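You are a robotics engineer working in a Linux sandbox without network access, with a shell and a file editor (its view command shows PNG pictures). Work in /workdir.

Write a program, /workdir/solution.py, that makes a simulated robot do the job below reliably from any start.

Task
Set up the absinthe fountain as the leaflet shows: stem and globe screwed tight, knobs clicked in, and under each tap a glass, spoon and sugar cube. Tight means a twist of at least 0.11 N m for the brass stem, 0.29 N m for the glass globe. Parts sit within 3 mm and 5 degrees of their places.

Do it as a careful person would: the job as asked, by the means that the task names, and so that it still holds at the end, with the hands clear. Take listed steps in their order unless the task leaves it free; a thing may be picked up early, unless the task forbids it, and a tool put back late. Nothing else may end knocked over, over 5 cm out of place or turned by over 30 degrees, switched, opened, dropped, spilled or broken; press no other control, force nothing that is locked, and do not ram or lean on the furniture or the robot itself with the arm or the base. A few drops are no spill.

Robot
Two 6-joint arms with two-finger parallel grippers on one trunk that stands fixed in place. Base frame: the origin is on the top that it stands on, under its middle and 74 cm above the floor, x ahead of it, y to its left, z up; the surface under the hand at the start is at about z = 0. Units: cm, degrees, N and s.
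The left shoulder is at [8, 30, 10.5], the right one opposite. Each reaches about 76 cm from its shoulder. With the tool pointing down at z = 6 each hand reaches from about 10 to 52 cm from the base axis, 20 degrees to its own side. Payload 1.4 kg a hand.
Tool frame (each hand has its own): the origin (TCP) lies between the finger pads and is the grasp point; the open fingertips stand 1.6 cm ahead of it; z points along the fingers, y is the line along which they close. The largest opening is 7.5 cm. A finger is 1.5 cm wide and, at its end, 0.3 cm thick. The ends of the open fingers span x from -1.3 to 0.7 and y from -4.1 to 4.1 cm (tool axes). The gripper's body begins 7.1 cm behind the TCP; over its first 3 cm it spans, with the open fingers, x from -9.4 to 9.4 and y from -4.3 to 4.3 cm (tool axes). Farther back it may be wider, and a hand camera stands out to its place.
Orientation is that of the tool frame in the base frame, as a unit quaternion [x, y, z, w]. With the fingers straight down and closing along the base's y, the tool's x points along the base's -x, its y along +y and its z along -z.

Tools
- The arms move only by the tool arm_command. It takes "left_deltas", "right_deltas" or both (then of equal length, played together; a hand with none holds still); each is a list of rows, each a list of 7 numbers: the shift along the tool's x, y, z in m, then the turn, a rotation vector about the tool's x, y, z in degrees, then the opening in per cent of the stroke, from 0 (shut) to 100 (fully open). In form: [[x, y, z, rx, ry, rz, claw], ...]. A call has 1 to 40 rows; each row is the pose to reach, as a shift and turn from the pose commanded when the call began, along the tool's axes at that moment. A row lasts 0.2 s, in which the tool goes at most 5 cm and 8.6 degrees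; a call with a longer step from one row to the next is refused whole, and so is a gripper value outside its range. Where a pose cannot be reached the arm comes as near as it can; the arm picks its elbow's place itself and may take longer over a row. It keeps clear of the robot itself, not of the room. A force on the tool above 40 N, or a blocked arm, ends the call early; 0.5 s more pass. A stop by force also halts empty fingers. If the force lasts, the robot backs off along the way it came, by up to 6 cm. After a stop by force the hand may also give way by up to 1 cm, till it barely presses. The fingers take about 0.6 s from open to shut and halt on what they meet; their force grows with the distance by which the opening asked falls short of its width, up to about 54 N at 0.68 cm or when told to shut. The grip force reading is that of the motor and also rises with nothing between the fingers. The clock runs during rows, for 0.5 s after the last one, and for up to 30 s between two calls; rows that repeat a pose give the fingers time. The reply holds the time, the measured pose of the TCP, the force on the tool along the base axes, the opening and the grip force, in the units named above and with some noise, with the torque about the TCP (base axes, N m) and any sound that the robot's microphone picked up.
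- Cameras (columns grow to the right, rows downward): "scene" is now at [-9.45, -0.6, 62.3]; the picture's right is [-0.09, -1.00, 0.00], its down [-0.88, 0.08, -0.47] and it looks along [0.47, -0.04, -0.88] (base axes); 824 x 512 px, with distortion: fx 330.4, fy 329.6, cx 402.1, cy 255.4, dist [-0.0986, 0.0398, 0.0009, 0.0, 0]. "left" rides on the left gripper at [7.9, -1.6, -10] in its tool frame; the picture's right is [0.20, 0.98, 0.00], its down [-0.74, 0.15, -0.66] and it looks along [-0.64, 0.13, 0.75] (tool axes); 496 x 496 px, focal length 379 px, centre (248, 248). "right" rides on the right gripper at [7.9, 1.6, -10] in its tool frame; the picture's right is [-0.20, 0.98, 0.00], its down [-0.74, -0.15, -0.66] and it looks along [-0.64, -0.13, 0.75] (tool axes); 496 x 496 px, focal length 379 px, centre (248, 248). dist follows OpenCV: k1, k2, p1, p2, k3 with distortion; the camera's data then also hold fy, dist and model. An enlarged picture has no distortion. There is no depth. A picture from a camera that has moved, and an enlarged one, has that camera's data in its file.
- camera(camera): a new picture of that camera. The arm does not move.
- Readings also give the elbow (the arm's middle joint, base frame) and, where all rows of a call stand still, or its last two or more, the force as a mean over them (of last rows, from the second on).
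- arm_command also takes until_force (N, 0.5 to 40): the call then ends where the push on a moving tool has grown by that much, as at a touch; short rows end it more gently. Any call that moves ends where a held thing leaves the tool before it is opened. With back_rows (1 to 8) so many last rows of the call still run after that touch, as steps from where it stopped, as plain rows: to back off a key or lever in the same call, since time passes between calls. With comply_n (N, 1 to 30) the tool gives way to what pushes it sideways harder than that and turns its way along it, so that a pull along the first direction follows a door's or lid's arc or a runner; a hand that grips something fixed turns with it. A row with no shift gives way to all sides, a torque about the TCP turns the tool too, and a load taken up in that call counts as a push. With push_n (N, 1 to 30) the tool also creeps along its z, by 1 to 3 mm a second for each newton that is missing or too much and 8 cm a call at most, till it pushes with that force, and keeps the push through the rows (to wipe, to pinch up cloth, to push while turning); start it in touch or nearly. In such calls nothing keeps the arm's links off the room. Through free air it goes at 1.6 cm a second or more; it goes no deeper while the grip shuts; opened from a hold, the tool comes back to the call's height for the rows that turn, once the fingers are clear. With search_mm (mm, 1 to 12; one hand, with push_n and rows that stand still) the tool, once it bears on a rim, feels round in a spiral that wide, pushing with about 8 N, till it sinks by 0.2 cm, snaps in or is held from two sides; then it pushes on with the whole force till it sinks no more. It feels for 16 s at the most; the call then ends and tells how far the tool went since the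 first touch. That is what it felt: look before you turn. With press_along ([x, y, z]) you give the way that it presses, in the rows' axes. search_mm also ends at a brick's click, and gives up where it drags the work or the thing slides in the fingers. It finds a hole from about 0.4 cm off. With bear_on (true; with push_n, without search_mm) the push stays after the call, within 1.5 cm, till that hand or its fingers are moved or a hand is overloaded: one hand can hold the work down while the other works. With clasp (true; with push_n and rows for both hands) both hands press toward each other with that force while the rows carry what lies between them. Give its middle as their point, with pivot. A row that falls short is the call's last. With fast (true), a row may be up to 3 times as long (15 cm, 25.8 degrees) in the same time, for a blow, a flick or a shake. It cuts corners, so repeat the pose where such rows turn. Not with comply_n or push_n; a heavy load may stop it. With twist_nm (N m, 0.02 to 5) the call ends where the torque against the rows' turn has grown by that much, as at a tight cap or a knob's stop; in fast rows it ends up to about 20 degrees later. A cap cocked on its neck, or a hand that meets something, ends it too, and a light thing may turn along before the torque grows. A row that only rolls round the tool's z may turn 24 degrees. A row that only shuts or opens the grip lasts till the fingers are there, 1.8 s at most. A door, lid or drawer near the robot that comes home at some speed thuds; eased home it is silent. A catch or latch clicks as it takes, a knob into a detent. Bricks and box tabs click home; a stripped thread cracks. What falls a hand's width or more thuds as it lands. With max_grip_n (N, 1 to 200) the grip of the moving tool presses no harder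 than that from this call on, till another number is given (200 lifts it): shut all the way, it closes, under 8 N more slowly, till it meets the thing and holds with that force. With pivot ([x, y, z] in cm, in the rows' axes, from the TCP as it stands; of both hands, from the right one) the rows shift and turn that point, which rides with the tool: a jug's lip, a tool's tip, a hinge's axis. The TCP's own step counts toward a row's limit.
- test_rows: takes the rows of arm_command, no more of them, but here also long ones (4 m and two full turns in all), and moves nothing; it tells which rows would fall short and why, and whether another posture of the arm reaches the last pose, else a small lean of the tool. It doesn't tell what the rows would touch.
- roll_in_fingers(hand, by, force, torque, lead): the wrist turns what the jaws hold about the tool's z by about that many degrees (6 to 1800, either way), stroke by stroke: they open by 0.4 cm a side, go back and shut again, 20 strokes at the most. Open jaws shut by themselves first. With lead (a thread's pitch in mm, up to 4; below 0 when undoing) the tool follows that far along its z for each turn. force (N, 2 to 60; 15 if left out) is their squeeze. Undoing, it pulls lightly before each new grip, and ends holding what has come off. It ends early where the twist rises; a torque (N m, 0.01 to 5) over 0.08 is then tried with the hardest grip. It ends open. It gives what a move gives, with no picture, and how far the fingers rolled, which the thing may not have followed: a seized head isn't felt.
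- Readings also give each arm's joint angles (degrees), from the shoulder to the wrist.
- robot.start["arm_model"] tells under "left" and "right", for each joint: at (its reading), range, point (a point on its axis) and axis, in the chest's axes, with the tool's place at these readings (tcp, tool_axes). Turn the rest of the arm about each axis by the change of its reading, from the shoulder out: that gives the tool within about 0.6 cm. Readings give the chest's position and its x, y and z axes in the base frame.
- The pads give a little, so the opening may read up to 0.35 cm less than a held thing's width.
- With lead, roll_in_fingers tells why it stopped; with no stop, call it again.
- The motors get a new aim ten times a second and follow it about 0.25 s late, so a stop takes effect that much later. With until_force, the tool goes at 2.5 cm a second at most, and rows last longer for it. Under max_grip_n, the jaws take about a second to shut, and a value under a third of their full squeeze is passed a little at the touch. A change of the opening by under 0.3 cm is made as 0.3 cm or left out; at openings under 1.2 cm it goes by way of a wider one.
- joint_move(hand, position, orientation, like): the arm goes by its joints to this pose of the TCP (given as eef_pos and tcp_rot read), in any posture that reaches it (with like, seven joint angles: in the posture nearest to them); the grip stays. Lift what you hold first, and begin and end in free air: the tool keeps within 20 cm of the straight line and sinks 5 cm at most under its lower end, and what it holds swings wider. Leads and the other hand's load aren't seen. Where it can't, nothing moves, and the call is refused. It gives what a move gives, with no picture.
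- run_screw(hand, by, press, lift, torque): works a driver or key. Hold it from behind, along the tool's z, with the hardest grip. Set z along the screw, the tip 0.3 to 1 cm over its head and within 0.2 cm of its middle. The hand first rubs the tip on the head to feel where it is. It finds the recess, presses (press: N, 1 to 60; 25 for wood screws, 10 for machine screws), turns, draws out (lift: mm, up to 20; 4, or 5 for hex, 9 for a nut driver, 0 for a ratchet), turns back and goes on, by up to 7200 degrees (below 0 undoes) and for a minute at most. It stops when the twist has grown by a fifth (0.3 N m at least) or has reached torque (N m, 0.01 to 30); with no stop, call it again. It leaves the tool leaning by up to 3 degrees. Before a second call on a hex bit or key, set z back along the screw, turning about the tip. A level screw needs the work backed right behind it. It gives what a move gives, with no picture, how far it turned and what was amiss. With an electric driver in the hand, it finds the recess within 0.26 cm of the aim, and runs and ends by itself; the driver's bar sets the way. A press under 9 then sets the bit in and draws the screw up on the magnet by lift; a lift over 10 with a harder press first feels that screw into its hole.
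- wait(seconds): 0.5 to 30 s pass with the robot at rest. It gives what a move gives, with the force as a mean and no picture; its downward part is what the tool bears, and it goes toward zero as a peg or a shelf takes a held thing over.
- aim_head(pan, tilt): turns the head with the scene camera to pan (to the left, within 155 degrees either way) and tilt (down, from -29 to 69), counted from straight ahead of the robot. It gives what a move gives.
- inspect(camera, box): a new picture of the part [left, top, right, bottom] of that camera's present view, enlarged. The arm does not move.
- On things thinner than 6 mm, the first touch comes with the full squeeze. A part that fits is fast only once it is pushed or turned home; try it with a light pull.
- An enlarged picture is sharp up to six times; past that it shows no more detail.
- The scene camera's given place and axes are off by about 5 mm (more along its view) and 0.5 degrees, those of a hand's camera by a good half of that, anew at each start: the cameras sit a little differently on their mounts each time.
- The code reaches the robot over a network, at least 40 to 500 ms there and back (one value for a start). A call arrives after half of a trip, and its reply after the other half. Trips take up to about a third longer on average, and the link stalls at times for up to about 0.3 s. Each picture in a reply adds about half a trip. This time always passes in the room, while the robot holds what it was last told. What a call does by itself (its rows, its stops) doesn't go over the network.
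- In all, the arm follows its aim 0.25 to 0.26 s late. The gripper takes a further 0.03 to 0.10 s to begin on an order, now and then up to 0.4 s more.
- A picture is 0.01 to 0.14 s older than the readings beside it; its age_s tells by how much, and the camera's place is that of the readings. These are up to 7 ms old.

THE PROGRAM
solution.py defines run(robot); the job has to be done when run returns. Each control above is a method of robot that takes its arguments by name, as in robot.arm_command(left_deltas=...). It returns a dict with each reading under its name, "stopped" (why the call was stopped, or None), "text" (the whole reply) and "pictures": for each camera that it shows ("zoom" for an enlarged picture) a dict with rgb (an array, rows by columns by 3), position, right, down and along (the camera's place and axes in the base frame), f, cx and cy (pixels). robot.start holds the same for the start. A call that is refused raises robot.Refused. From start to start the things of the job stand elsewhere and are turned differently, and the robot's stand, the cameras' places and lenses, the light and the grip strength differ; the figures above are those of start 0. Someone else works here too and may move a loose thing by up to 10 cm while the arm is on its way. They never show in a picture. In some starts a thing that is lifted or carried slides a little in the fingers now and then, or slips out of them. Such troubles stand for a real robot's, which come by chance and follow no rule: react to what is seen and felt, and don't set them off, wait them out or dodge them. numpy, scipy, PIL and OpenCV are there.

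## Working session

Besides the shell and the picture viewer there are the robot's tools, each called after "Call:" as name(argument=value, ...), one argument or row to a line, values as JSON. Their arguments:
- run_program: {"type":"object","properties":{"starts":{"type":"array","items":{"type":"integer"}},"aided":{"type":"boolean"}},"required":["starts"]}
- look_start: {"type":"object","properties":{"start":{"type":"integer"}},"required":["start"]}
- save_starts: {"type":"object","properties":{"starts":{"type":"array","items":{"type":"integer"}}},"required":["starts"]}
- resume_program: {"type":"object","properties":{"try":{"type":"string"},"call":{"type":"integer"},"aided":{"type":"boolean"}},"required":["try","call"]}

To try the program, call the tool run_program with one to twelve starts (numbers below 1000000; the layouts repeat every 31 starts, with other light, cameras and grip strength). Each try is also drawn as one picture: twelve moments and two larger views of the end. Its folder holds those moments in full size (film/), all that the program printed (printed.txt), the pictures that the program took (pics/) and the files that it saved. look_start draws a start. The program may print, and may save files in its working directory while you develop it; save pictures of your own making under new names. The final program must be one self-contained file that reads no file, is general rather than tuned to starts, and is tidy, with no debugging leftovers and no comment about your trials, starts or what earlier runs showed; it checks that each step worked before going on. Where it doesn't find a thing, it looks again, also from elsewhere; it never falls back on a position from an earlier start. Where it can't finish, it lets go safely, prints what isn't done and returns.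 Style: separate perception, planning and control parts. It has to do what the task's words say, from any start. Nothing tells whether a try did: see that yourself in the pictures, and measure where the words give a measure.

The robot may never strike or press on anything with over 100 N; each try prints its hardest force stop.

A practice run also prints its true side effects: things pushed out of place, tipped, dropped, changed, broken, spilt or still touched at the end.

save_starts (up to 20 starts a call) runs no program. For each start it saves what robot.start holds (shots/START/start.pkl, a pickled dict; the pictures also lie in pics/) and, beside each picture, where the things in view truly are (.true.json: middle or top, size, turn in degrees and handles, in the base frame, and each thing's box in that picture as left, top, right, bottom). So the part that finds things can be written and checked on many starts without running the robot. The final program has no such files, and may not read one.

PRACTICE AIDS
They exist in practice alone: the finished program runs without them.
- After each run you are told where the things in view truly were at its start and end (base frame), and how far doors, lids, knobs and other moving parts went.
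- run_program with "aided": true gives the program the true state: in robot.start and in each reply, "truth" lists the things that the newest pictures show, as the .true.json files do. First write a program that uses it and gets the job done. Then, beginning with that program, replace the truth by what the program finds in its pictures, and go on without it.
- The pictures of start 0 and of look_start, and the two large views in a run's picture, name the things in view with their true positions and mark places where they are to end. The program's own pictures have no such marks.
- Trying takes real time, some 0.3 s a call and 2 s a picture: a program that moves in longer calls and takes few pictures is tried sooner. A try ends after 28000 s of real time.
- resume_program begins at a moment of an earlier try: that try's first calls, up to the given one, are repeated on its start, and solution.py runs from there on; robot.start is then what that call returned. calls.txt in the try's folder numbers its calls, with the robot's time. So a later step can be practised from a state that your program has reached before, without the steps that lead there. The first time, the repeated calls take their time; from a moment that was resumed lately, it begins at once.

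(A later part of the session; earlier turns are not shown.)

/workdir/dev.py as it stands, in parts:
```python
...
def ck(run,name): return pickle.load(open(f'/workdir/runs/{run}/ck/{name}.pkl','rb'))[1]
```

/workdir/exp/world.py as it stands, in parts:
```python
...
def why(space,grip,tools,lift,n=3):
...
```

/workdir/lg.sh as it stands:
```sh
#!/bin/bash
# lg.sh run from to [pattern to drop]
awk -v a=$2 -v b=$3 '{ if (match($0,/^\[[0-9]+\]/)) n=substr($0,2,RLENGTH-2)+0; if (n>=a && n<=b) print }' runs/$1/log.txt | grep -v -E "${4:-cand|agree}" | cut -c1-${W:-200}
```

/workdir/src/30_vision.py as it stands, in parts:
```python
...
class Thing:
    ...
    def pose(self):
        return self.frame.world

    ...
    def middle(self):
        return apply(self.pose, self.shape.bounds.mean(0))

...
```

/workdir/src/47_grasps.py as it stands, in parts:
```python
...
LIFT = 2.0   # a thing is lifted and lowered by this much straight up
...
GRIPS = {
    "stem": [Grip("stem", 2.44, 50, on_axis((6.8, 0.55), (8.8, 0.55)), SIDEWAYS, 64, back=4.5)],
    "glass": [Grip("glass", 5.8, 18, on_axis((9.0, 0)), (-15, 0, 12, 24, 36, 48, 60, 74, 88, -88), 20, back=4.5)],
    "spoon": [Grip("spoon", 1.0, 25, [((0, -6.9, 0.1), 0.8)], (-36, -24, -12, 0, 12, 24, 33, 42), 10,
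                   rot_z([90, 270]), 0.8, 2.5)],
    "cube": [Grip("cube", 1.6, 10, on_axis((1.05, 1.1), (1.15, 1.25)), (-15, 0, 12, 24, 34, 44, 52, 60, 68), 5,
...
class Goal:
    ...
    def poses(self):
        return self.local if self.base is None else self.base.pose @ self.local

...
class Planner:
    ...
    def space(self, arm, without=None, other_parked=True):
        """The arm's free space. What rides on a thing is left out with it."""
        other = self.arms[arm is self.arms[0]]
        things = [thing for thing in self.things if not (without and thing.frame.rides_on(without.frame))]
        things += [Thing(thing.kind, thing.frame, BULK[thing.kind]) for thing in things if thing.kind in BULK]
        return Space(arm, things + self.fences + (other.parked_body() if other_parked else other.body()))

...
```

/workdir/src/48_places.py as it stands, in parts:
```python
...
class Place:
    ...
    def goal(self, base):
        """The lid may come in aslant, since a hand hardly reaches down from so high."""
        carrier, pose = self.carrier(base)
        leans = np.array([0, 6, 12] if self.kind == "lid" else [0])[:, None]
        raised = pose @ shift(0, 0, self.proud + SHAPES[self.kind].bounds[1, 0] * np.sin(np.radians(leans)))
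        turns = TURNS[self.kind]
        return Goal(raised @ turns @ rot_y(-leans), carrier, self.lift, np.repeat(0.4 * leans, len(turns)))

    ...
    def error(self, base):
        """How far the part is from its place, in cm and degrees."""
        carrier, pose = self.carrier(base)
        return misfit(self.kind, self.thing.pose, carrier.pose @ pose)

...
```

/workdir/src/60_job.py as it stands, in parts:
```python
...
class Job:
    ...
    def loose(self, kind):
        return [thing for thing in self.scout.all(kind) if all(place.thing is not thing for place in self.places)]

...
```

Call:
run_program(
  starts=[6,7,10,11,3,12,13,14,15],
  aided=true,
)

```text
start 6: the program ran to its end; ended at 258 s after 88 calls; force stops 0; side effects: none; picture: runs/049_start6/film.png
truly, at the start (base frame, cm): marble base middle [29.9, 18.0, 2.6], turned -94.0 degrees; brass crossarm middle [52.6, -12.8, 1.5], turned -164.0 degrees; brass lid middle [29.4, 61.1, 1.9], turned -78.0 degrees; absinthe glass middle [12.2, 17.8, 5.0], turned 169.0 degrees; slotted spoon middle [44.1, 10.3, 1.7], turned -7.0 degrees; sugar cube middle [43.4, 37.4, 1.2], turned -90.0 degrees; absinthe glass middle [23.5, 49.1, 5.0], turned -62.0 degrees; slotted spoon middle [49.8, 9.6, 1.7], turned -7.0 degrees; sugar cube middle [43.8, 33.1, 1.2], turned -80.0 degrees; brass stem middle [18.1, -5.4, 1.5], turned 19.0 degrees; green tap knob middle [30.6, -0.9, 0.9], turned -108.0 degrees; green tap knob middle [34.3, -8.1, 0.9], turned -40.0 degrees; sugar dish middle [43.6, 35.2, 0.4], turned -85.0 degrees; spoon rest middle [47.1, 11.3, 0.8], turned -97.0 degrees; fountain leaflet middle [63.6, 22.0, 13.3], turned -90.0 degrees; small wooden block middle [40.5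, -1.5, 1.0], turned 0.0 degrees
truly, at the end (base frame, cm): marble base middle [30.8, 27.8, 2.6], turned -94.0 degrees; brass crossarm middle [52.6, -12.8, 1.5], turned -164.0 degrees; brass lid middle [29.4, 61.1, 1.9], turned -78.0 degrees; absinthe glass middle [12.2, 17.8, 5.0], turned 169.0 degrees; slotted spoon middle [44.1, 10.3, 1.7], turned -7.0 degrees; sugar cube middle [43.4, 37.4, 1.2], turned -90.0 degrees; absinthe glass middle [23.5, 49.1, 5.0], turned -62.0 degrees; slotted spoon middle [49.8, 9.6, 1.7], turned -7.0 degrees; sugar cube middle [43.8, 33.1, 1.2], turned -80.0 degrees; brass stem middle [30.1, 7.2, 8.2], turned 122.0 degrees; green tap knob middle [30.6, -0.9, 0.9], turned -108.0 degrees; green tap knob middle [34.3, -8.1, 0.9], turned -40.0 degrees; glass globe middle [44.7, 57.4, 5.6], turned 30.0 degrees
Setback: the base is not where it was
[63]   ^ at fill>insert>line_up>look_in_hand>confirm
Setback: no way was found to bring the stem to its place
[69]   ^ at fill>insert>bring
Setback: no way was found to bring the stem to its place
[87]   ^ at fill>insert>bring
Setback: no way was found to bring the stem to its place
[87]   ^ at fill>insert>bring
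Setback: no way was found to bring the stem to its place
[87]   ^ at fill>insert>bring
Setback: no way was found to bring the stem to its place
[87]   ^ at fill>insert>bring
Setback: no way was found to bring the stem to its place
[87]   ^ at fill>insert>bring
Setback: no way was found to bring the stem to its place
[87]   ^ at fill>insert>bring
Not done: stem, glass, glass, spoon, spoon, cube, cube, crossarm, knob, knob, globe, lid

END calls 88 real 462s cpu 124s sim 257.8

start 7: the program ran to its end; ended at 1428 s after 780 calls; force stops 0; side effects: none; picture: runs/049_start7/film.png
truly, at the start (base frame, cm): marble base middle [32.6, -18.8, 2.6], turned -90.0 degrees; brass crossarm middle [31.0, -55.5, 1.5], turned -168.0 degrees; brass lid middle [33.5, 19.5, 1.9], turned 158.0 degrees; absinthe glass middle [21.1, 0.3, 5.0], turned 22.0 degrees; slotted spoon middle [42.9, -26.9, 1.7], turned -11.0 degrees; sugar cube middle [44.8, -4.7, 1.2], turned -82.0 degrees; absinthe glass middle [20.6, 16.6, 5.0], turned -95.0 degrees; slotted spoon middle [48.6, -27.9, 1.7], turned -11.0 degrees; sugar cube middle [45.8, -8.9, 1.2], turned -72.0 degrees; green tap knob middle [14.7, -20.3, 0.9], turned -130.0 degrees; green tap knob middle [21.3, -30.0, 0.9], turned 19.0 degrees; glass globe middle [38.9, 8.5, 5.6], turned 178.0 degrees; spoon rest middle [46.0, -26.1, 0.8], turned -101.0 degrees; cocktail pick middle [37.5, 41.0, 6.9], turned 90.0 degrees; cocktail pick middle [41.5, 41.0, 6.9], turned 90.0 degrees; cocktail pick middle [33.5, 41.0, 6.9], turned 90.0 degrees
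truly, at the end (base frame, cm): marble base middle [32.6, -18.7, 2.6], turned -90.0 degrees; brass crossarm middle [32.5, -18.7, 17.7], turned -90.0 degrees; brass lid middle [32.5, -18.8, 31.5], turned 108.0 degrees; absinthe glass middle [32.6, -28.5, 7.1], turned -40.0 degrees; slotted spoon middle [30.2, -28.6, 12.3], turned -90.0 degrees; sugar cube middle [32.5, -8.9, 13.2], turned -91.0 degrees; absinthe glass middle [32.6, -9.0, 7.1], turned -102.0 degrees; slotted spoon middle [30.2, -8.8, 12.3], turned -90.0 degrees; sugar cube middle [32.6, -28.5, 13.2], turned 180.0 degrees; brass stem middle [32.6, -18.7, 12.2], turned -95.0 degrees; green tap knob middle [32.6, -11.2, 19.0], turned 57.0 degrees; green tap knob middle [32.5, -26.2, 19.0], turned -116.0 degrees; glass globe middle [32.6, -18.7, 24.8], turned 122.0 degrees
stem@159 glass@191 glass@228 spoon@266 spoon@295 [321] examine cube
[327]   -> False [0.37 0.79] [-0.3   0.1   0.03]0.0t0
Setback: the cube is not quite in its place
[327]   ^ at fill
cube@362 Setback: the cube is not seen in the hand
[373]   ^ at fill>insert>bring>take>look_in_hand
[392] examine cube
[398]   -> True [0.04 1.85] [ 0.   -0.1   0.03]-1.0t0
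cube@398 crossarm@442 knob@506 [586] examine crossarm
[586]   -> False [0.08 2.7 ] [ 0.   -0.1  -0.05]-2.0t0
knob@586 crossarm@607 [731] examine glass
[737]   -> True [0.11 0.09] [ 0.1   0.   -0.05]t0
globe@737 [771] examine cube
[778]   -> True [0.05 1.93] [ 0.   -0.1   0.03]-1.0t0
lid@778 The fountain is set up.

END calls 780 real 1413s cpu 192s sim None

start 10: the program ran to its end; ended at 1913 s after 859 calls; force stops 0; side effects: none; picture: runs/049_start10/film.png
truly, at the start (base frame, cm): marble base middle [32.1, 2.1, 2.6], turned -85.0 degrees; brass crossarm middle [47.0, -32.7, 1.5], turned 170.0 degrees; brass lid middle [43.5, 20.7, 1.9], turned 91.0 degrees; absinthe glass middle [24.0, 23.9, 5.0], turned 120.0 degrees; slotted spoon middle [43.3, -10.0, 1.7], turned -1.0 degrees; sugar cube middle [47.6, 10.6, 1.2], turned -93.0 degrees; absinthe glass middle [10.1, 7.9, 5.0], turned -110.0 degrees; slotted spoon middle [49.1, -10.1, 1.7], turned -1.0 degrees; sugar cube middle [47.7, 6.2, 1.2], turned -83.0 degrees; brass stem middle [15.1, -12.8, 1.5], turned -98.0 degrees; green tap knob middle [29.6, -29.3, 0.9], turned 84.0 degrees; green tap knob middle [25.3, -17.6, 0.9], turned 167.0 degrees; glass globe middle [25.1, 36.0, 5.6], turned 16.0 degrees; small wooden block middle [40.5, -21.5, 1.0], turned 0.0 degrees; spoon rest middle [46.2, -8.7, 0.8], turned -91.0 degrees; sugar dish middle [47.6, 8.4, 0.4], turned -88.0 degrees
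truly, at the end (base frame, cm): marble base middle [32.1, 2.1, 2.6], turned -85.0 degrees; brass crossarm middle [32.2, 2.2, 17.7], turned -84.0 degrees; brass lid middle [32.2, 2.2, 31.5], turned 60.0 degrees; absinthe glass middle [31.4, 12.0, 7.1], turned 68.0 degrees; slotted spoon middle [29.0, 11.8, 12.3], turned -84.0 degrees; sugar cube middle [31.4, 11.9, 13.2], turned -85.0 degrees; absinthe glass middle [33.0, -7.5, 7.1], turned -154.0 degrees; slotted spoon middle [30.6, -7.7, 12.3], turned -85.0 degrees; sugar cube middle [33.2, -7.6, 13.2], turned -85.0 degrees; brass stem middle [32.1, 2.1, 12.2], turned -101.0 degrees; green tap knob middle [31.4, 9.6, 19.0], turned -135.0 degrees; green tap knob middle [32.9, -5.3, 19.0], turned -64.0 degrees; glass globe middle [32.1, 2.1, 24.8], turned -29.0 degrees
stem@204 glass@237 Setback: the glass is not where it was
[250]   ^ at fill>insert>bring>carry>travel>follow>rows
[253] look again ['glass']
[255] still missing []
[307] examine glass
[314]   -> False [0.23 0.04] [-0.06 -0.24 -0.05]t0
Setback: the glass is not quite in its place
[314]   ^ at fill
glass@351 spoon@387 spoon@433 cube@463 cube@502 crossarm@541 knob@604 [663] examine crossarm
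[664]   -> False [0.07 1.42] [-0.1   0.01 -0.05]-1.0t0
knob@664 crossarm@687 globe@812 lid@857 The fountain is set up.

END calls 859 real 1775s cpu 198s sim None

start 11: the program ran to its end; ended at 1656 s after 807 calls; force stops 0; side effects: none; picture: runs/049_start11/film.png
truly, at the start (base frame, cm): marble base middle [23.2, -50.1, 2.6], turned 0.0 degrees; brass crossarm middle [12.1, -72.8, 1.5], turned 146.0 degrees; brass lid middle [53.3, -18.5, 1.9], turned 2.0 degrees; absinthe glass middle [28.3, -8.3, 5.0], turned -173.0 degrees; sugar cube middle [41.4, -29.5, 1.2], turned -63.0 degrees; absinthe glass middle [21.3, -34.8, 5.0], turned -119.0 degrees; slotted spoon middle [49.5, -57.5, 1.7], turned 1.0 degrees; sugar cube middle [43.7, -33.2, 1.2], turned -53.0 degrees; brass stem middle [31.9, -65.3, 1.5], turned 175.0 degrees; green tap knob middle [23.8, -90.4, 0.9], turned 73.0 degrees; green tap knob middle [13.8, -61.0, 0.9], turned -143.0 degrees; glass globe middle [26.3, -19.4, 5.6], turned -164.0 degrees; sugar dish middle [42.6, -31.4, 0.4], turned -58.0 degrees; black stand middle [29.5, 35.0, 1.6], turned -90.0 degrees; cocktail pick middle [41.5, 11.0, 6.9], turned 90.0 degrees; cocktail pick middle [37.5, 11.0, 6.9], turned 90.0 degrees
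truly, at the end (base frame, cm): marble base middle [23.2, -50.1, 2.6], turned 0.0 degrees; brass crossarm middle [23.2, -50.1, 17.7], turned -179.0 degrees; absinthe glass middle [13.5, -50.0, 7.1], turned 119.0 degrees; slotted spoon middle [13.3, -52.5, 12.3], turned 0.0 degrees; sugar cube middle [13.3, -49.9, 13.2], turned -90.0 degrees; absinthe glass middle [33.0, -50.2, 7.1], turned -63.0 degrees; slotted spoon middle [32.8, -52.6, 12.3], turned 0.0 degrees; sugar cube middle [33.0, -50.0, 13.2], turned 0.0 degrees; brass stem middle [23.2, -50.1, 12.2], turned -170.0 degrees; green tap knob middle [15.7, -50.2, 19.0], turned 139.0 degrees; green tap knob middle [30.7, -50.0, 19.0], turned 151.0 degrees; glass globe middle [23.2, -50.1, 24.8], turned 31.0 degrees
[40] look again ['crossarm', 'knob']
[103] still missing []
stem@252 glass@280 glass@311 spoon@336 spoon@366 cube@394 [431] examine cube
[437]   -> True [0.17 0.95] [0.1  0.   0.03]0.0t0
cube@437 crossarm@475 knob@540 Setback: a straight move is out of reach
[543]   ^ at fill>insert>bring>take>reach>glide>line
knob@639 globe@769 lid@805 The fountain is set up.

END calls 807 real 1639s cpu 177s sim None

start 3: the program ran to its end; ended at 1668 s after 836 calls; force stops 0; side effects: none; picture: runs/049_start3/film.png
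truly, at the start (base frame, cm): marble base middle [32.7, -6.1, 2.6], turned -89.0 degrees; brass crossarm middle [34.8, -46.6, 1.5], turned 7.0 degrees; brass lid middle [36.7, 31.8, 1.9], turned 31.0 degrees; absinthe glass middle [25.1, 15.1, 5.0], turned 17.0 degrees; slotted spoon middle [42.9, -18.2, 1.7], turned 5.0 degrees; sugar cube middle [44.8, -0.2, 1.2], turned -83.0 degrees; absinthe glass middle [25.8, 34.2, 5.0], turned 7.0 degrees; slotted spoon middle [48.7, -17.7, 1.7], turned 5.0 degrees; sugar cube middle [45.8, -4.5, 1.2], turned -73.0 degrees; brass stem middle [22.6, -20.9, 1.5], turned 87.0 degrees; green tap knob middle [15.5, -10.3, 0.9], turned -121.0 degrees; green tap knob middle [26.3, -35.9, 0.9], turned -55.0 degrees; glass globe middle [45.7, 15.4, 5.6], turned 15.0 degrees; small wooden block middle [40.5, -31.5, 1.0], turned 0.0 degrees; spoon rest middle [45.7, -16.6, 0.8], turned -85.0 degrees; pick block middle [33.5, 51.0, 1.3], turned 0.0 degrees
truly, at the end (base frame, cm): marble base middle [32.7, -6.1, 2.6], turned -89.0 degrees; brass crossarm middle [32.7, -6.2, 17.7], turned 90.0 degrees; brass lid middle [32.8, -6.2, 31.5], turned -18.0 degrees; absinthe glass middle [32.9, -15.9, 7.1], turned -41.0 degrees; slotted spoon middle [35.1, 3.8, 12.3], turned 91.0 degrees; sugar cube middle [33.0, -16.0, 13.2], turned -89.0 degrees; absinthe glass middle [32.6, 3.6, 7.1], turned -120.0 degrees; slotted spoon middle [35.4, -15.8, 12.3], turned 91.0 degrees; sugar cube middle [32.5, 3.5, 13.2], turned -89.0 degrees; brass stem middle [32.7, -6.1, 12.2], turned -138.0 degrees; green tap knob middle [32.7, -13.7, 19.0], turned -148.0 degrees; green tap knob middle [32.7, 1.3, 19.0], turned -139.0 degrees; glass globe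 middle [32.7, -6.1, 24.8], turned -84.0 degrees
stem@152 glass@193 glass@227 spoon@279 [309] examine spoon
[316]   -> False [0.19 0.12] [-0.14 -0.19  0.03]0.0t0
spoon@316 spoon@343 [378] examine cube
[385]   -> False [0.54 0.87] [ 0.5  -0.08  0.03]1.0t0
Setback: the cube is not quite in its place
[385]   ^ at fill
[413] examine cube
[420]   -> False [0.53 0.99] [ 0.5  -0.08  0.03]1.0t0
cube@420 cube@447 crossarm@499 knob@561 knob@638 Setback: the globe did not go in
[683]   ^ at fill>insert>feel_in
globe@782 lid@834 The fountain is set up.

END calls 836 real 1686s cpu 185s sim None

start 12: the program ran to its end; ended at 1717 s after 842 calls; force stops 0; side effects: none; picture: runs/049_start12/film.png
truly, at the start (base frame, cm): marble base middle [22.7, -4.4, 2.6], turned 177.0 degrees; brass crossarm middle [31.5, -44.8, 1.5], turned -156.0 degrees; brass lid middle [37.5, 10.1, 1.9], turned 93.0 degrees; absinthe glass middle [47.6, 22.2, 5.0], turned -94.0 degrees; slotted spoon middle [42.6, -18.8, 1.7], turned -10.0 degrees; sugar cube middle [43.4, 1.6, 1.2], turned -102.0 degrees; absinthe glass middle [22.2, 15.1, 5.0], turned -151.0 degrees; slotted spoon middle [48.3, -19.8, 1.7], turned -10.0 degrees; sugar cube middle [42.9, -2.8, 1.2], turned -92.0 degrees; brass stem middle [20.1, -17.3, 1.5], turned 143.0 degrees; green tap knob middle [32.1, -24.1, 0.9], turned -112.0 degrees; green tap knob middle [32.1, -17.9, 0.9], turned -13.0 degrees; glass globe middle [24.6, 27.8, 5.6], turned 10.0 degrees; small wooden block middle [40.5, -31.5, 1.0], turned 0.0 degrees; spoon rest middle [45.7, -18.0, 0.8], turned -100.0 degrees; pick block middle [33.5, 51.0, 1.3], turned 0.0 degrees
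truly, at the end (base frame, cm): marble base middle [22.7, -4.5, 2.6], turned 177.0 degrees; brass crossarm middle [22.8, -4.5, 17.7], turned -3.0 degrees; brass lid middle [22.8, -4.6, 31.5], turned 65.0 degrees; absinthe glass middle [32.6, -5.1, 7.1], turned -180.0 degrees; slotted spoon middle [13.1, -1.6, 12.3], turned 177.0 degrees; sugar cube middle [32.4, -5.1, 13.2], turned -93.0 degrees; absinthe glass middle [13.0, -3.9, 7.1], turned -135.0 degrees; slotted spoon middle [32.5, -2.5, 12.3], turned 177.0 degrees; sugar cube middle [12.8, -4.0, 13.2], turned -93.0 degrees; brass stem middle [22.7, -4.5, 12.2], turned -98.0 degrees; green tap knob middle [15.3, -4.0, 19.0], turned 67.0 degrees; green tap knob middle [30.2, -4.9, 19.0], turned -113.0 degrees; glass globe middle [22.7, -4.5, 24.8], turned -22.0 degrees
stem@169 glass@205 glass@249 [283] examine glass
[289]   -> True [0.08 0.05] [ 0.01  0.01 -0.05]t0
spoon@289 spoon@320 cube@357 [392] examine cube
[398]   -> False [0.22 0.91] [-0.3   0.2   0.03]0.0t0
Setback: the cube is not quite in its place
[398]   ^ at fill
cube@423 crossarm@466 knob@531 [587] examine crossarm
[587]   -> False [0.07 4.42] [ 0.    0.   -0.05]-4.0t0
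knob@587 [610] examine glass
[617]   -> True [0.08 0.05] [ 0.01  0.01 -0.05]t0
crossarm@617 Setback: the globe is not where it was
[622]   ^ at fill>insert>bring>take>reach
[622] look again ['globe']
[647] still missing []
[776] examine glass
[782]   -> True [0.09 0.08] [ 0.12 -0.08 -0.05]t0
globe@782 [821] examine glass
[827]   -> True [0.09 0.1 ] [ 0.12 -0.08 -0.05]t0
lid@827 [829] examine glass
[835]   -> True [0.1 0.1] [ 0.12 -0.08 -0.05]t0
[835] examine globe
[841]   -> True [0.16 0.44] [ 0.    0.   -0.05]t0
The fountain is set up.

END calls 842 real 1566s cpu 188s sim 1716.5

start 13: the program ran to its end; ended at 1848 s after 925 calls; force stops 0; side effects: garnish block was pushed out of place; picture: runs/049_start13/film.png
truly, at the start (base frame, cm): marble base middle [18.7, 21.2, 2.6], turned -92.0 degrees; brass crossarm middle [40.4, -21.2, 1.5], turned 78.0 degrees; brass lid middle [55.6, 51.7, 1.9], turned -41.0 degrees; absinthe glass middle [34.5, 41.1, 5.0], turned 32.0 degrees; slotted spoon middle [42.1, 12.9, 1.7], turned -2.0 degrees; sugar cube middle [38.7, 29.5, 1.2], turned -79.0 degrees; absinthe glass middle [18.8, 46.7, 5.0], turned 114.0 degrees; slotted spoon middle [47.9, 12.7, 1.7], turned -2.0 degrees; sugar cube middle [39.9, 25.2, 1.2], turned -69.0 degrees; brass stem middle [29.9, -2.7, 1.5], turned 102.0 degrees; green tap knob middle [11.7, 3.5, 0.9], turned -78.0 degrees; green tap knob middle [30.3, 27.7, 0.9], turned 154.0 degrees; glass globe middle [24.8, 59.6, 5.6], turned -114.0 degrees; sugar dish middle [39.3, 27.4, 0.4], turned -74.0 degrees; spoon rest middle [45.1, 14.1, 0.8], turned -92.0 degrees; fountain leaflet middle [63.8, 24.1, 13.3], turned -92.0 degrees
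truly, at the end (base frame, cm): marble base middle [18.7, 21.1, 2.6], turned -92.0 degrees; brass lid middle [55.6, 51.7, 1.9], turned -41.0 degrees; absinthe glass middle [18.5, 11.4, 7.1], turned -63.0 degrees; slotted spoon middle [21.3, 30.7, 12.3], turned 89.0 degrees; sugar cube middle [18.4, 11.4, 13.2], turned 179.0 degrees; absinthe glass middle [18.9, 30.9, 7.1], turned 60.0 degrees; slotted spoon middle [20.8, 11.2, 12.3], turned 89.0 degrees; sugar cube middle [39.9, 25.2, 1.2], turned -69.0 degrees; brass stem middle [18.7, 21.1, 12.2], turned -92.0 degrees; green tap knob middle [11.7, 3.5, 0.9], turned -78.0 degrees; green tap knob middle [30.3, 27.7, 0.9], turned 154.0 degrees; glass globe middle [24.8, 59.6, 5.6], turned -114.0 degrees
[40] look again ['cube']
[117] still missing ['cube']
stem@238 glass@270 glass@291 spoon@321 spoon@349 [349] look again ['cube']
[406] still missing ['cube']
cube@455 [455] look again ['cube']
[511] still missing ['cube']
Setback: no cube was found
[511]   ^ at find_all
[511] look again ['cube']
[569] still missing ['cube']
Setback: no cube was found
[569]   ^ at find_all
[569] look again ['cube']
[627] still missing ['cube']
Setback: no cube was found
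[627]   ^ at find_all
[627] look again ['cube']
[682] still missing ['cube']
Setback: no cube was found
[682]   ^ at find_all
[682] look again ['cube']
[741] still missing ['cube']
Setback: no cube was found
[741]   ^ at find_all
[741] look again ['cube']
[803] still missing ['cube']
Setback: no cube was found
[803]   ^ at find_all
[803] look again ['cube']
[863] still missing ['cube']
Setback: no cube was found
[863]   ^ at find_all
[863] look again ['cube']
[924] still missing ['cube']
Setback: no cube was found
[924]   ^ at find_all
Not done: cube, crossarm, knob, knob, globe, lid

END calls 925 real 1630s cpu 217s sim 1847.8

start 14: the program ran to its end; ended at 2749 s after 1153 calls; force stops 0; side effects: none; picture: runs/049_start14/film.png
truly, at the start (base frame, cm): marble base middle [33.5, 4.1, 2.6], turned -91.0 degrees; brass crossarm middle [34.0, -27.8, 1.5], turned 174.0 degrees; brass lid middle [14.8, 14.4, 1.9], turned -39.0 degrees; absinthe glass middle [30.0, 24.5, 5.0], turned 116.0 degrees; slotted spoon middle [44.2, -6.2, 1.7], turned 3.0 degrees; sugar cube middle [47.9, 14.8, 1.2], turned -94.0 degrees; slotted spoon middle [50.0, -5.9, 1.7], turned 3.0 degrees; sugar cube middle [48.0, 10.4, 1.2], turned -84.0 degrees; brass stem middle [14.2, 0.2, 1.5], turned -109.0 degrees; green tap knob middle [53.9, -23.2, 0.9], turned 47.0 degrees; glass globe middle [40.6, 26.7, 5.6], turned 85.0 degrees; small wooden block middle [40.5, -21.5, 1.0], turned 0.0 degrees; sugar dish middle [48.0, 12.6, 0.4], turned -89.0 degrees; spoon rest middle [47.0, -4.7, 0.8], turned -87.0 degrees; cocktail pick middle [33.5, 61.0, 6.9], turned 90.0 degrees; pick block middle [33.5, 61.0, 1.3], turned 0.0 degrees
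truly, at the end (base frame, cm): marble base middle [33.5, 4.1, 2.6], turned -91.0 degrees; brass crossarm middle [33.5, 4.1, 17.7], turned -91.0 degrees; brass lid middle [14.8, 14.4, 1.9], turned -39.0 degrees; absinthe glass middle [33.5, -5.7, 7.1], turned 56.0 degrees; slotted spoon middle [31.3, 13.8, 12.3], turned -92.0 degrees; sugar cube middle [33.4, -5.6, 13.2], turned -91.0 degrees; absinthe glass middle [33.7, 13.8, 7.1], turned 137.0 degrees; slotted spoon middle [31.2, -5.7, 12.3], turned -91.0 degrees; sugar cube middle [33.6, 13.8, 13.2], turned -91.0 degrees; brass stem middle [33.5, 4.1, 12.2], turned 128.0 degrees; green tap knob middle [33.6, 11.6, 19.0], turned -103.0 degrees; glass globe middle [40.6, 26.7, 5.6], turned 85.0 degrees
[46] look again ['knob']
[125] still missing ['knob']
stem@236 glass@269 glass@307 spoon@345 [378] examine spoon
[384]   -> False [0.21 0.09] [-0.15  0.25  0.03]0.0t0
Setback: the spoon is not quite in its place
[384]   ^ at fill
spoon@427 cube@456 cube@492 crossarm@539 [539] look again ['knob']
[597] still missing ['knob']
knob@669 [669] look again ['knob']
[726] still missing ['knob']
Setback: no knob was found
[726]   ^ at find_all
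[726] look again ['knob']
[791] still missing ['knob']
Setback: no knob was found
[791]   ^ at find_all
[791] look again ['knob']
[848] still missing ['knob']
Setback: no knob was found
[848]   ^ at find_all
[848] look again ['knob']
[907] still missing ['knob']
Setback: no knob was found
[907]   ^ at find_all
[907] look again ['knob']
[967] still missing ['knob']
Setback: no knob was found
[967]   ^ at find_all
[967] look again ['knob']
[1025] still missing ['knob']
Setback: no knob was found
[1025]   ^ at find_all
[1025] look again ['knob']
[1089] still missing ['knob']
Setback: no knob was found
[1089]   ^ at find_all
[1089] look again ['knob']
[1152] still missing ['knob']
Setback: no knob was found
[1152]   ^ at find_all
Not done: knob, globe, lid

END calls 1153 real 2059s cpu 235s sim 2748.9

start 15: the program did not end by itself; ended at 32 s after 21 calls; force stops 0; side effects: none; picture: runs/049_start15/film.png
truly, at the start (base frame, cm): marble base middle [31.8, -10.1, 2.6], turned -90.0 degrees; brass crossarm middle [19.0, -47.5, 1.5], turned 125.0 degrees; brass lid middle [19.5, 24.0, 1.9], turned -152.0 degrees; absinthe glass middle [33.9, 38.5, 5.0], turned -70.0 degrees; slotted spoon middle [42.4, -15.7, 1.7], turned 7.0 degrees; sugar cube middle [46.0, 6.9, 1.2], turned -95.0 degrees; absinthe glass middle [12.3, 0.7, 5.0], turned -62.0 degrees; slotted spoon middle [48.1, -14.9, 1.7], turned 7.0 degrees; sugar cube middle [46.0, 2.5, 1.2], turned -85.0 degrees; brass stem middle [17.6, -15.2, 1.5], turned 59.0 degrees; green tap knob middle [38.5, -44.9, 0.9], turned -1.0 degrees; green tap knob middle [23.5, -30.5, 0.9], turned -157.0 degrees; glass globe middle [36.0, 19.4, 5.6], turned -164.0 degrees; small wooden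 block middle [40.5, -31.5, 1.0], turned 0.0 degrees; spoon rest middle [45.1, -14.0, 0.8], turned -83.0 degrees; pick block middle [33.5, 51.0, 1.3], turned 0.0 degrees
truly, at the end (base frame, cm): marble base middle [31.8, -10.1, 2.6], turned -90.0 degrees; brass crossarm middle [19.0, -47.5, 1.5], turned 125.0 degrees; brass lid middle [19.5, 24.0, 1.9], turned -152.0 degrees; absinthe glass middle [33.9, 38.5, 5.0], turned -70.0 degrees; slotted spoon middle [42.4, -15.7, 1.7], turned 7.0 degrees; sugar cube middle [46.0, 6.9, 1.2], turned -95.0 degrees; absinthe glass middle [12.3, 0.7, 5.0], turned -62.0 degrees; slotted spoon middle [48.1, -14.9, 1.7], turned 7.0 degrees; sugar cube middle [46.0, 2.5, 1.2], turned -85.0 degrees; brass stem middle [17.6, -15.2, 1.5], turned 59.0 degrees; green tap knob middle [38.5, -44.9, 0.9], turned -1.0 degrees; green tap knob middle [23.5, -30.5, 0.9], turned -157.0 degrees; glass globe middle [36.0, 19.4, 5.6], turned -164.0 degrees
```

```bash
cd /workdir; cat runs/049_start15/printed.txt | tail -5; tail -3 runs/049_start15/log.txt; tail -3 runs/049_start15/calls.txt; free -m; echo; W=170 ./lg.sh 049_start6 40 90 | tail -60
```

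```text
[19]    cand crossarm 0.84 [ 19.1 -47.8   1.5]
[20]    cand lid 0.89 [19.8 23.8  1.9]
[21]    cand spoon 0.83 [ 42.7 -16.    1.7]
19 27.9 s inspect
20 28.5 s inspect
21 32.0 s inspect
               total        used        free      shared  buff/cache   available
Mem:            3984         508        2566          13        1152        3476
Swap:              0           0           0

[40]    fit 0.1s fingers 0.88 mv 0.00,0.0;
[40]    fit 0.1s base 0.00 mv 0.00,0.0; tool [ 0.  0.  0. -0.  0.  0.]
[42]    fit 0.1s fingers 0.86 mv 0.00,0.0;
[42]    fit 0.1s base 0.00 mv 0.00,0.0; tool [ 0.  0.  0. -0. -0.  0.]
[42] park right
[42] take stem[17.8 -5.8  1.5] left tilt 62 at [-0.5  0.   7.1]
[42] reach stem[17.8 -5.8  1.5] left tilt 62 at [-0.5  0.   7.1] 
[47]    fit 0.3s stem 0.82/0.85 mv 0.42,0.1; tool [-0.44  0.01  0.35 -0.15 -0.72 -0.22]
[54]    width 2.44
[58]    fit 0.3s stem 0.86/0.83 mv 0.15,0.2; tool [-0.06  0.06 -0.02 -0.13  0.13  0.17]
[58]     revise stem 0.84 seen 1.30  est-true [0.57 9.77 0.12] w 2.44
[58] carry left goal[29.7 17.8  4.3]
[59] line_up left goal[29.7 17.8  4.3] 1.15 
[63]    fit 0.4s base 0.00/0.00 mv 0.00,0.0; stem 0.71/0.77 mv 0.27,1.3; tool [ 0.01 -0.04 -0.02  0.46  0.05 -0.66]
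[63]   ^ at fill>insert>line_up>look_in_hand>confirm
[63] SETBACK the base is not where it was
[65]    fit 0.4s base 0.00 mv 0.00,0.0;
[66]    fit 0.2s base 0.89 mv 0.34,0.3;
[66] rise left 3.00
[69]    fit 0.2s stem 0.73/0.78 mv 0.21,0.9; tool [ 0.   -0.01 -0.07 -0.03  0.07 -0.  ]
[69]     revise stem 0.76 seen 1.53  est-true [-37.71  21.59  -0.06] w 2.44
[69] == PLACE stem cpu 53
[69]   ^ at fill>insert>bring
[69] SETBACK no way was found to bring the stem to its place
[69] rise left 3.00
[72]    fit 0.2s stem 0.76/0.78 mv 0.05,0.0; tool [ 0.02 -0.01 -0.07  0.03  0.1  -0.14]
[72]     revise stem 0.78 seen 1.53  est-true [-37.75  21.56  -0.06] w 2.44
[72] carry left goal[ 9.8 -8.5  1.6]
[73] set_down left goal[30.  7.  0.]
[73] line_up left goal[30.  7.  0.] 0.70  0.40
[75]    fit 0.2s stem 0.71/0.78 mv 0.16,0.5; tool [ 0.06  0.07 -0.06 -0.01  0.19  0.09]
[75]     revise stem 0.76 seen 1.29  est-true [-37.78  21.44   0.  ] w 2.44
[82]    fit 0.2s stem 0.69/0.79 mv 0.08,0.2; tool [ 0.01 -0.08  0.01 -0.01 -0.01  0.09]
[82]     revise stem 0.76 seen 1.31  est-true [-37.79  21.43  -0.03] w 2.44
[82] lower left goal[30.  7.  0.] 0.03
[84] let_go left 
[87]    fit 0.1s base 0.76 mv 0.29,0.3;
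[87]
        REVIEW
[87] == PLACE stem cpu 56
[87]   ^ at fill>insert>bring
[87] SETBACK no way was found to bring the stem to its place
[87] == PLACE stem cpu 123
[87]   ^ at fill>insert>bring
[87] SETBACK no way was found to bring the stem to its place
[87] == PLACE stem cpu 123
[87]   ^ at fill>insert>bring
[87] SETBACK no way was found to bring the stem to its place
[87] == PLACE stem cpu 124
[87]   ^ at fill>insert>bring
[87] SETBACK no way was found to bring the stem to its place
[87] == PLACE stem cpu 124
[87]   ^ at fill>insert>bring
[87] SETBACK no way was found to bring the stem to its place
[87] == PLACE stem cpu 124
[87]   ^ at fill>insert>bring
[87] SETBACK no way was found to bring the stem to its place
[87] park left
[88] park right
```

View /workdir/runs/049_start6/film.png

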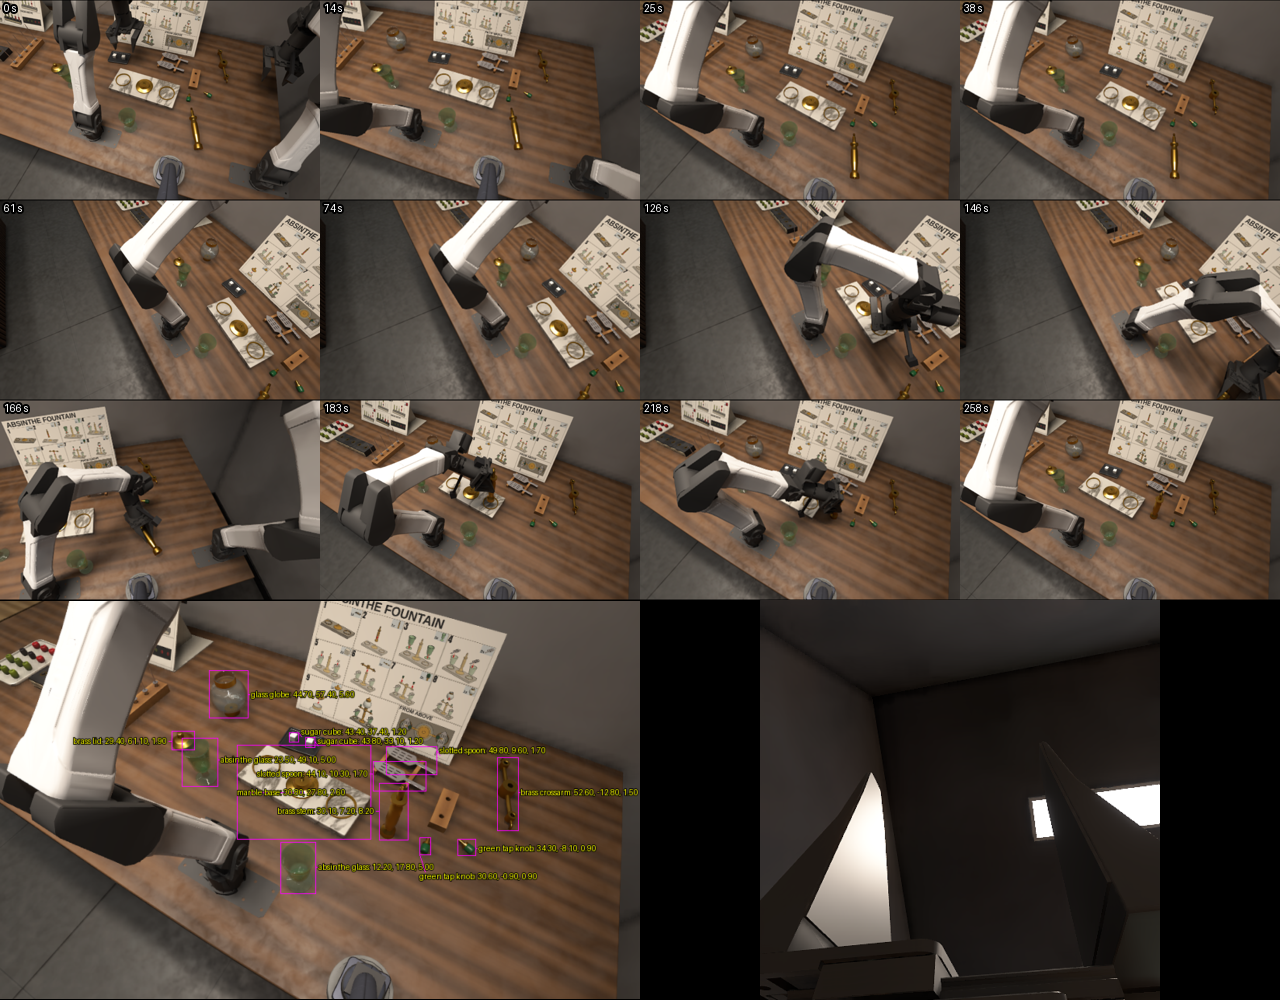

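```bash
cd /workdir && ls runs/049_start6/ck; W=170 ./lg.sh 049_start6 25 41 | tail -30; cat > exp/t1.py <<'EOF'
from world import *
J=ck('049_start6','0087'); J=J[1] if isinstance(J,tuple) else J
PL=J.planner; th=J.loose('stem')[0]; goal=J.places[0].goal(J.base); g=GRIPS['stem'][0]
print([ (t.kind,t.middle.round(1)) for t in J.things]); print([(len(a.snags),len(a.mishaps),a.error.round(1)) for a in J.rig.arms])
for a in J.rig.arms: why(PL.space(a,th),g,th.pose@g.poses,LIFT)
print('goal')
for a in J.rig.arms: why(PL.space(a,th),g,goal.poses@g.poses[:,:1],goal.lift,6)
EOF
./py exp/t1.py
```

```text
0004.pkl
0063x.pkl
0069.pkl
0069x.pkl
0087.pkl
0087x.pkl
[32] park right
[32] calibrate left stem[17.8 -5.8  1.5]
[34]    fit 0.1s fingers 0.88 mv 0.00,0.0;
[34]    fit 0.3s base 0.81 mv 0.00,0.0; tool [ 0.35 -0.26 -0.15  1.    0.28 -1.14]
[36]    fit 0.1s fingers 0.87 mv 0.00,0.0;
[36]    fit 0.1s base 0.00 mv 0.00,0.0; tool [ 0.  0.  0. -0. -0.  0.]
[38]    fit 0.1s fingers 0.88 mv 0.00,0.0;
[38]    fit 0.1s base 0.00 mv 0.00,0.0; tool [ 0.  0.  0. -0. -0.  0.]
[40]    fit 0.1s fingers 0.88 mv 0.00,0.0;
[40]    fit 0.1s base 0.00 mv 0.00,0.0; tool [ 0.  0.  0. -0.  0.  0.]
[('base', array([68.1,  6.2,  2.7])), ('leaflet', array([63.9, 21.8, 13.2])), ('dish', array([43.3, 35. ,  0.4])), ('block', array([40.4, -1.8,  1. ])), ('globe', array([44.4, 57.3,  5.6])), ('glass', array([11.9, 17.6,  5. ])), ('glass', array([23.2, 48.9,  5. ])), ('stem', array([30. ,  7. ,  8.2])), ('crossarm', array([ 52.7, -13.2,   1.5])), ('lid', array([29. , 61.1,  1.9])), ('spoon', array([44. , 10.2,  1.7])), ('spoon', array([49.8,  9.4,  1.7])), ('cube', array([43.6, 32.9,  1.2])), ('cube', array([43.2, 37.3,  1.2])), ('knob', array([30.5, -1.1,  0.9])), ('knob', array([34.3, -8.5,  0.9])), ('rest',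 array([46.8, 11.1,  0.8]))]
[(0, 7, array([ 0.2, -0.3, -0. , -0.3,  0.9, -0. , -0.1, -0.8,  0.1, -0.3, -1.3,  1.1])), (0, 7, array([0., 0., 0., 0., 0., 0., 0., 0., 0., 0., 0., 0.]))]
     left (0, 6) room 31.2 [3.5 3.5 3.5] [-61.  -6. 134.  19. -45. -47.] own 3.50 []
     left (0, 7) room 27.2 [3.5 3.5 3.5] [-63.  -0. 126.  32. -51. -62.] own 3.50 []
     left (0, 5) room 27.8 [3.5 3.5 3.5] [-59. -12. 140.   9. -37. -34.] own 3.50 []
     right (14, 10) room 39.4 [3.16 3.25 3.5 ] [ 64.   3. 130. -13.  21.  12.] own 3.50 []
     right (14, 9) room 42.8 [3.15 3.23 3.5 ] [ 67.   6. 126.  -8.  32.  20.] own 3.50 []
     right (14, 11) room 37.5 [3.13 3.23 3.5 ] [ 60.   2. 132. -15.   9.   5.] own 3.50 []
goal
     left (14, 35) room 18.2 [-4.1  -3.67 -3.17] [-23.  49.  53.  17. -11.  -6.] own 3.50 [(np.float64(-4.1), 'leaflet')]
     left (14, 32) room 10.2 [-4.17 -3.52 -3.75] [-16.  52.  46.  22.  22.  12.] own 3.50 [(np.float64(-4.2), 'leaflet'), (np.float64(0.5), 'fence')]
     left (14, 0) room 10.8 [-4.24 -3.43 -2.76] [-26.  52.  47.  21. -21. -12.] own 3.50 [(np.float64(-4.2), 'leaflet')]
     left (15, 35) room 36.5 [-4.25 -3.74 -3.22] [-24.  44.  69.  -2. -12.  -4.] own 3.50 [(np.float64(-4.3), 'leaflet')]
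     left (14, 33) room 18.0 [-4.27 -3.54 -3.82] [-18.  49.  53.  17.  11.   6.] own 3.50 [(np.float64(-4.3), 'leaflet')]
     left (14, 34) room 20.3 [-4.29 -3.59 -3.65] [-21.  48.  55.  15.   0.   0.] own 3.50 [(np.float64(-4.3), 'leaflet')]
     right (16, 3) room 23.1 [-4.31 -3.67 -2.33] [31. 55. 55. -8.  2.  0.] own 3.50 [(np.float64(-4.3), 'leaflet'), (np.float64(-3.3), 'fence')]
     right (17, 3) room 34.7 [-4.36 -3.78 -2.55] [ 31.  54.  65. -25.   2.   0.] own 2.80 [(np.float64(-4.4), 'leaflet'), (np.float64(-3.2), 'fence')]
     right (16, 1) room 11.4 [-4.39 -3.72 -2.64] [36. 61. 45. -2. 27.  6.] own 3.50 [(np.float64(-4.4), 'leaflet'), (np.float64(-2.9), 'fence')]
     right (17, 1) room 26.0 [-4.4  -3.73 -2.86] [ 36.  58.  57. -21.  28.   2.] own 2.80 [(np.float64(-4.4), 'leaflet'), (np.float64(-2.8), 'fence')]
     right (18, 1) room 33.8 [-4.46 -3.7  -3.3 ] [ 37.  61.  64. -44.  28.  -4.] own 0.39 [(np.float64(-1.7), 'base'), (np.float64(-4.5), 'leaflet'), (np.float64(-2.8), 'fence')]
     right (16, 5) room 14.8 [-4.49 -4.09 -2.59] [ 25.  59.  48.  -4. -23.  -5.] own 3.50 [(np.float64(-4.5), 'leaflet'), (np.float64(0.4), 'fence'), (np.float64(-4.1), 'fence')]
```

View /workdir/runs/049_start6/fits/0066.jpg

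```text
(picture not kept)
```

```bash
cd /workdir && W=150 ./lg.sh 049_start13 0 125 "agree|fingers" | grep -v "cand \(glass\|stem\|lid\|spoon\|globe\|cross\|knob\|leaf\|stand\|dish\|block\)" | head -90
```

```text
[4] == PLACE stem cpu 1
[10]    fit 0.4s base 0.77 mv 0.63,1.3;
[11]    cand pick block 0.27 [35.1 -2.8  2.6]
[11]    cand pick block 0.20 [45.2 -3.   2.6]
[11]    cand pick block 0.21 [38.  -2.9  2.5]
[11]    cand pick block 0.08 [32.8 74.6  2.6]
[22]    cand cube 0.63 [38.8 28.6  1.2]
[22]    cand cube 0.59 [40.  24.3  1.2]
[23]    cand cube 0.25 [56.6 87.6  0.8]
[24]    cand cube 0.00 [49.2 17.   0.8]
[24]    cand cube 0.59 [40.  24.3  1.2]
[24]    cand cube 0.25 [56.6 87.6  0.8]
[24]    cand cube 0.00 [49.2 17.   0.8]
[24]    cand cube 0.00 [49.2 11.6  0.8]
[27]    fit 0.2s rest 0.65 mv 0.26,0.2;
[30]    cand pick block 0.27 [34.6 -1.   2.6]
[30]    cand pick block 0.19 [44.7 -1.   2.6]
[30]    cand pick block 0.20 [37.3 -1.   2.5]
[30]    cand pick block 0.09 [ 40.8 -21.7   2.6]
[34]    cand cube 0.33 [42.5 18.8  0.8]
[34]    cand cube 0.25 [48.2 18.4  0.8]
[34]    cand cube 0.00 [48.8 12.9  0.8]
[34]    cand cube 0.31 [22.5 17.7  2.9]
[37]    cand pick block 0.21 [33.4 -2.9  2.5]
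[37]    cand pick block 0.20 [39.3 -3.1  2.5]
[40]    cand cube 0.50 [40.9 24.4  0.8]
[40]    cand cube 0.00 [39.7 28.7  0.8]
[40]    cand cube 0.00 [47.5  9.5  0.8]
[40]    cand cube 0.05 [45.8  9.8  0.8]
[40] look again ['cube']
[43]    cand cube 0.49 [16.  32.7  2.9]
[43]    cand cube 0.26 [20.   7.3  2.9]
[43]    cand cube 0.03 [14.6  5.7  2.9]
[43]    cand cube 0.08 [13.3 29.4  2.9]
[43] rise left 
[43] park left
[43] rise right 
[43] park right
[44]    cand cube 0.48 [16.  32.7  2.9]
[44]    cand cube 0.28 [20.   7.3  2.9]
[44]    cand cube 0.03 [14.5  5.6  2.9]
[44]    cand cube 0.08 [13.3 29.4  2.9]
[46]    cand cube 0.59 [40.4 24.4  0.8]
[47]    cand cube 0.24 [58.1 88.7  0.8]
[47]    cand cube 0.27 [20.   7.3  2.9]
[48]    cand cube 0.00 [49.2 11.6  0.8]
[51]    cand cube 0.34 [42.5 18.8  0.8]
[52]    cand cube 0.00 [49.1 18.4  0.8]
[52]    cand cube 0.00 [48.8 12.9  0.8]
[52]    cand cube 0.21 [13.4 11.1  2.9]
[56]    cand cube 0.50 [40.9 24.4  0.8]
[56]    cand cube 0.00 [39.7 28.7  0.8]
[56]    cand cube 0.00 [47.5  9.5  0.8]
[56]    cand cube 0.05 [45.8  9.8  0.8]
[56] park right
[56] calibrate left base[18.8 20.4  2.7]
[56] park right
[56] park right
[56] park right
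[58]    cand cube 0.00 [38.  61.5  0.8]
[58]    cand cube 0.00 [37.1 64.2  0.8]
[58]    cand cube 0.00 [29.  63.3  0.8]
[58]    cand cube 0.00 [31.7 57.5  0.8]
[58] park right
[61]    cand cube 0.00 [32.6 58.8  0.8]
[61]    cand cube 0.00 [38.  59.7  0.8]
[61]    cand cube 0.14 [34.2 86.3  0.8]
[61]    cand cube 0.00 [33.  62.4  0.8]
[61] park right
[64]    cand cube 0.34 [52.9 93.1  0.8]
[65]    cand cube 0.00 [23.9 64.2  0.8]
[65]    cand cube 0.31 [25.9 84.2  0.8]
[65]    cand cube 0.31 [30.7 86.3  0.8]
[65] park right
[67]    cand cube 0.00 [41.5 11.5  0.8]
[68]    cand cube 0.00 [48.  11.1  0.8]
[69]    cand cube 0.00 [55.2  6.2  0.8]
[70]    cand cube 0.34 [55.2 36.8  0.8]
[70] park right
[72]    cand cube 0.32 [32.2 83.2  0.8]
[72]    cand cube 0.22 [53.6 97.1  0.8]
[72]    cand cube 0.31 [37.  83.1  0.8]
[72]    cand cube 0.32 [27.5 83.1  0.8]
[72] park right
[75]    cand cube 0.50 [23.5 33.1  2.9]
[76]    cand cube 0.50 [40.3 24.4  0.8]
[77]    cand cube 0.29 [33.  41.3  0.8]
[77]    cand cube 0.23 [53.1 50.2  0.8]
[77] park right
[80]    cand cube 0.62 [39.6 24.9  0.8]
```

```bash
cd /workdir && W=150 ./lg.sh 049_start13 0 60 "agree|fingers" | grep  "cand \(leaf\|stand\|dish\|block\|pick\)"; grep -n "stopped\|NOTE" runs/049_start13/log.txt | grep -v torque | head; ls runs/049_start13/pics | head -30
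```

```text
[11]    cand leaflet 0.60 [64.3 23.  13.2]
[11]    cand leaflet 0.42 [52.3 23.5 13.3]
[11]    cand leaflet 0.37 [63.4 23.1 13.2]
[11]    cand leaflet 0.37 [71.6 11.3 13.3]
[11]    cand leaflet 0.41 [52.2 23.5 13.2]
[11]    cand leaflet 0.00 [47.2 70.8 13.2]
[11]    cand leaflet 0.00 [52.8 63.9 13.2]
[11]    cand leaflet 0.00 [44.3 89.2 13.3]
[11]    cand stand 0.30 [67.3 94.2  1.6]
[11]    cand stand 0.17 [59.1 89.3  1.6]
[11]    cand stand 0.28 [59.2 90.4  1.6]
[11]    cand stand 0.21 [ 1.4 24.3  1.6]
[11]    cand pick block 0.27 [35.1 -2.8  2.6]
[11]    cand pick block 0.20 [45.2 -3.   2.6]
[11]    cand pick block 0.21 [38.  -2.9  2.5]
[11]    cand pick block 0.08 [32.8 74.6  2.6]
[11]    cand dish 0.63 [39.4 26.4  0.4]
[11]    cand dish 0.39 [59.8 90.2  0.4]
[11]    cand dish 0.35 [41.9 25.4  0.4]
[11]    cand dish 0.15 [40.2 28.4  0.4]
[11]    cand block 0.86 [40.6 -2.6  1. ]
[30]    cand leaflet 0.00 [ 45.9 -72.3  13.2]
[30]    cand leaflet 0.00 [ 53.3 -69.1  13.2]
[30]    cand stand 0.34 [ 28.2 -42.4   1.6]
[30]    cand stand 0.24 [ 29.9 -70.4   1.6]
[30]    cand stand 0.24 [ 24.8 -67.    1.6]
[30]    cand stand 0.23 [ 56.1 -85.6   1.6]
[30]    cand pick block 0.27 [34.6 -1.   2.6]
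[30]    cand pick block 0.19 [44.7 -1.   2.6]
[30]    cand pick block 0.20 [37.3 -1.   2.5]
[30]    cand pick block 0.09 [ 40.8 -21.7   2.6]
[30]    cand dish 0.25 [ 20.2 -42.4   0.4]
[30]    cand dish 0.23 [ 17.8 -43.1   0.4]
[30]    cand dish 0.30 [  14.1 -104.1    0.4]
[30]    cand dish 0.23 [  11.  -102.3    0.4]
[37]    cand leaflet 0.00 [64.7 72.6 13.2]
[37]    cand leaflet 0.00 [39.8 45.2 13.2]
[37]    cand leaflet 0.22 [64.7 67.9 13.2]
[37]    cand leaflet 0.00 [49.4 73.4 13.2]
[37]    cand stand 0.38 [ 29.9 103.3   1.6]
[37]    cand stand 0.15 [68.9 73.   1.6]
[37]    cand stand 0.03 [ -1.6 103.9   1.6]
[37]    cand stand 0.14 [ 0.3 25.1  1.6]
[37]    cand pick block 0.21 [33.4 -2.9  2.5]
[37]    cand pick block 0.20 [39.3 -3.1  2.5]
[37]    cand dish 0.58 [39.9 26.3  0.4]
[37]    cand dish 0.72 [ 31.8 106.9   0.4]
000_left.json
000_left.png
000_right.json
000_right.png
000_scene.json
000_scene.png
008_scene.json
008_scene.png
009_zoom.json
009_zoom.png
011_scene.json
011_scene.png
012_zoom.json
012_zoom.png
013_zoom.json
013_zoom.png
014_zoom.json
014_zoom.png
015_zoom.json
015_zoom.png
017_zoom.json
017_zoom.png
018_zoom.json
018_zoom.png
019_zoom.json
019_zoom.png
020_zoom.json
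020_zoom.png
021_zoom.json
021_zoom.png
```

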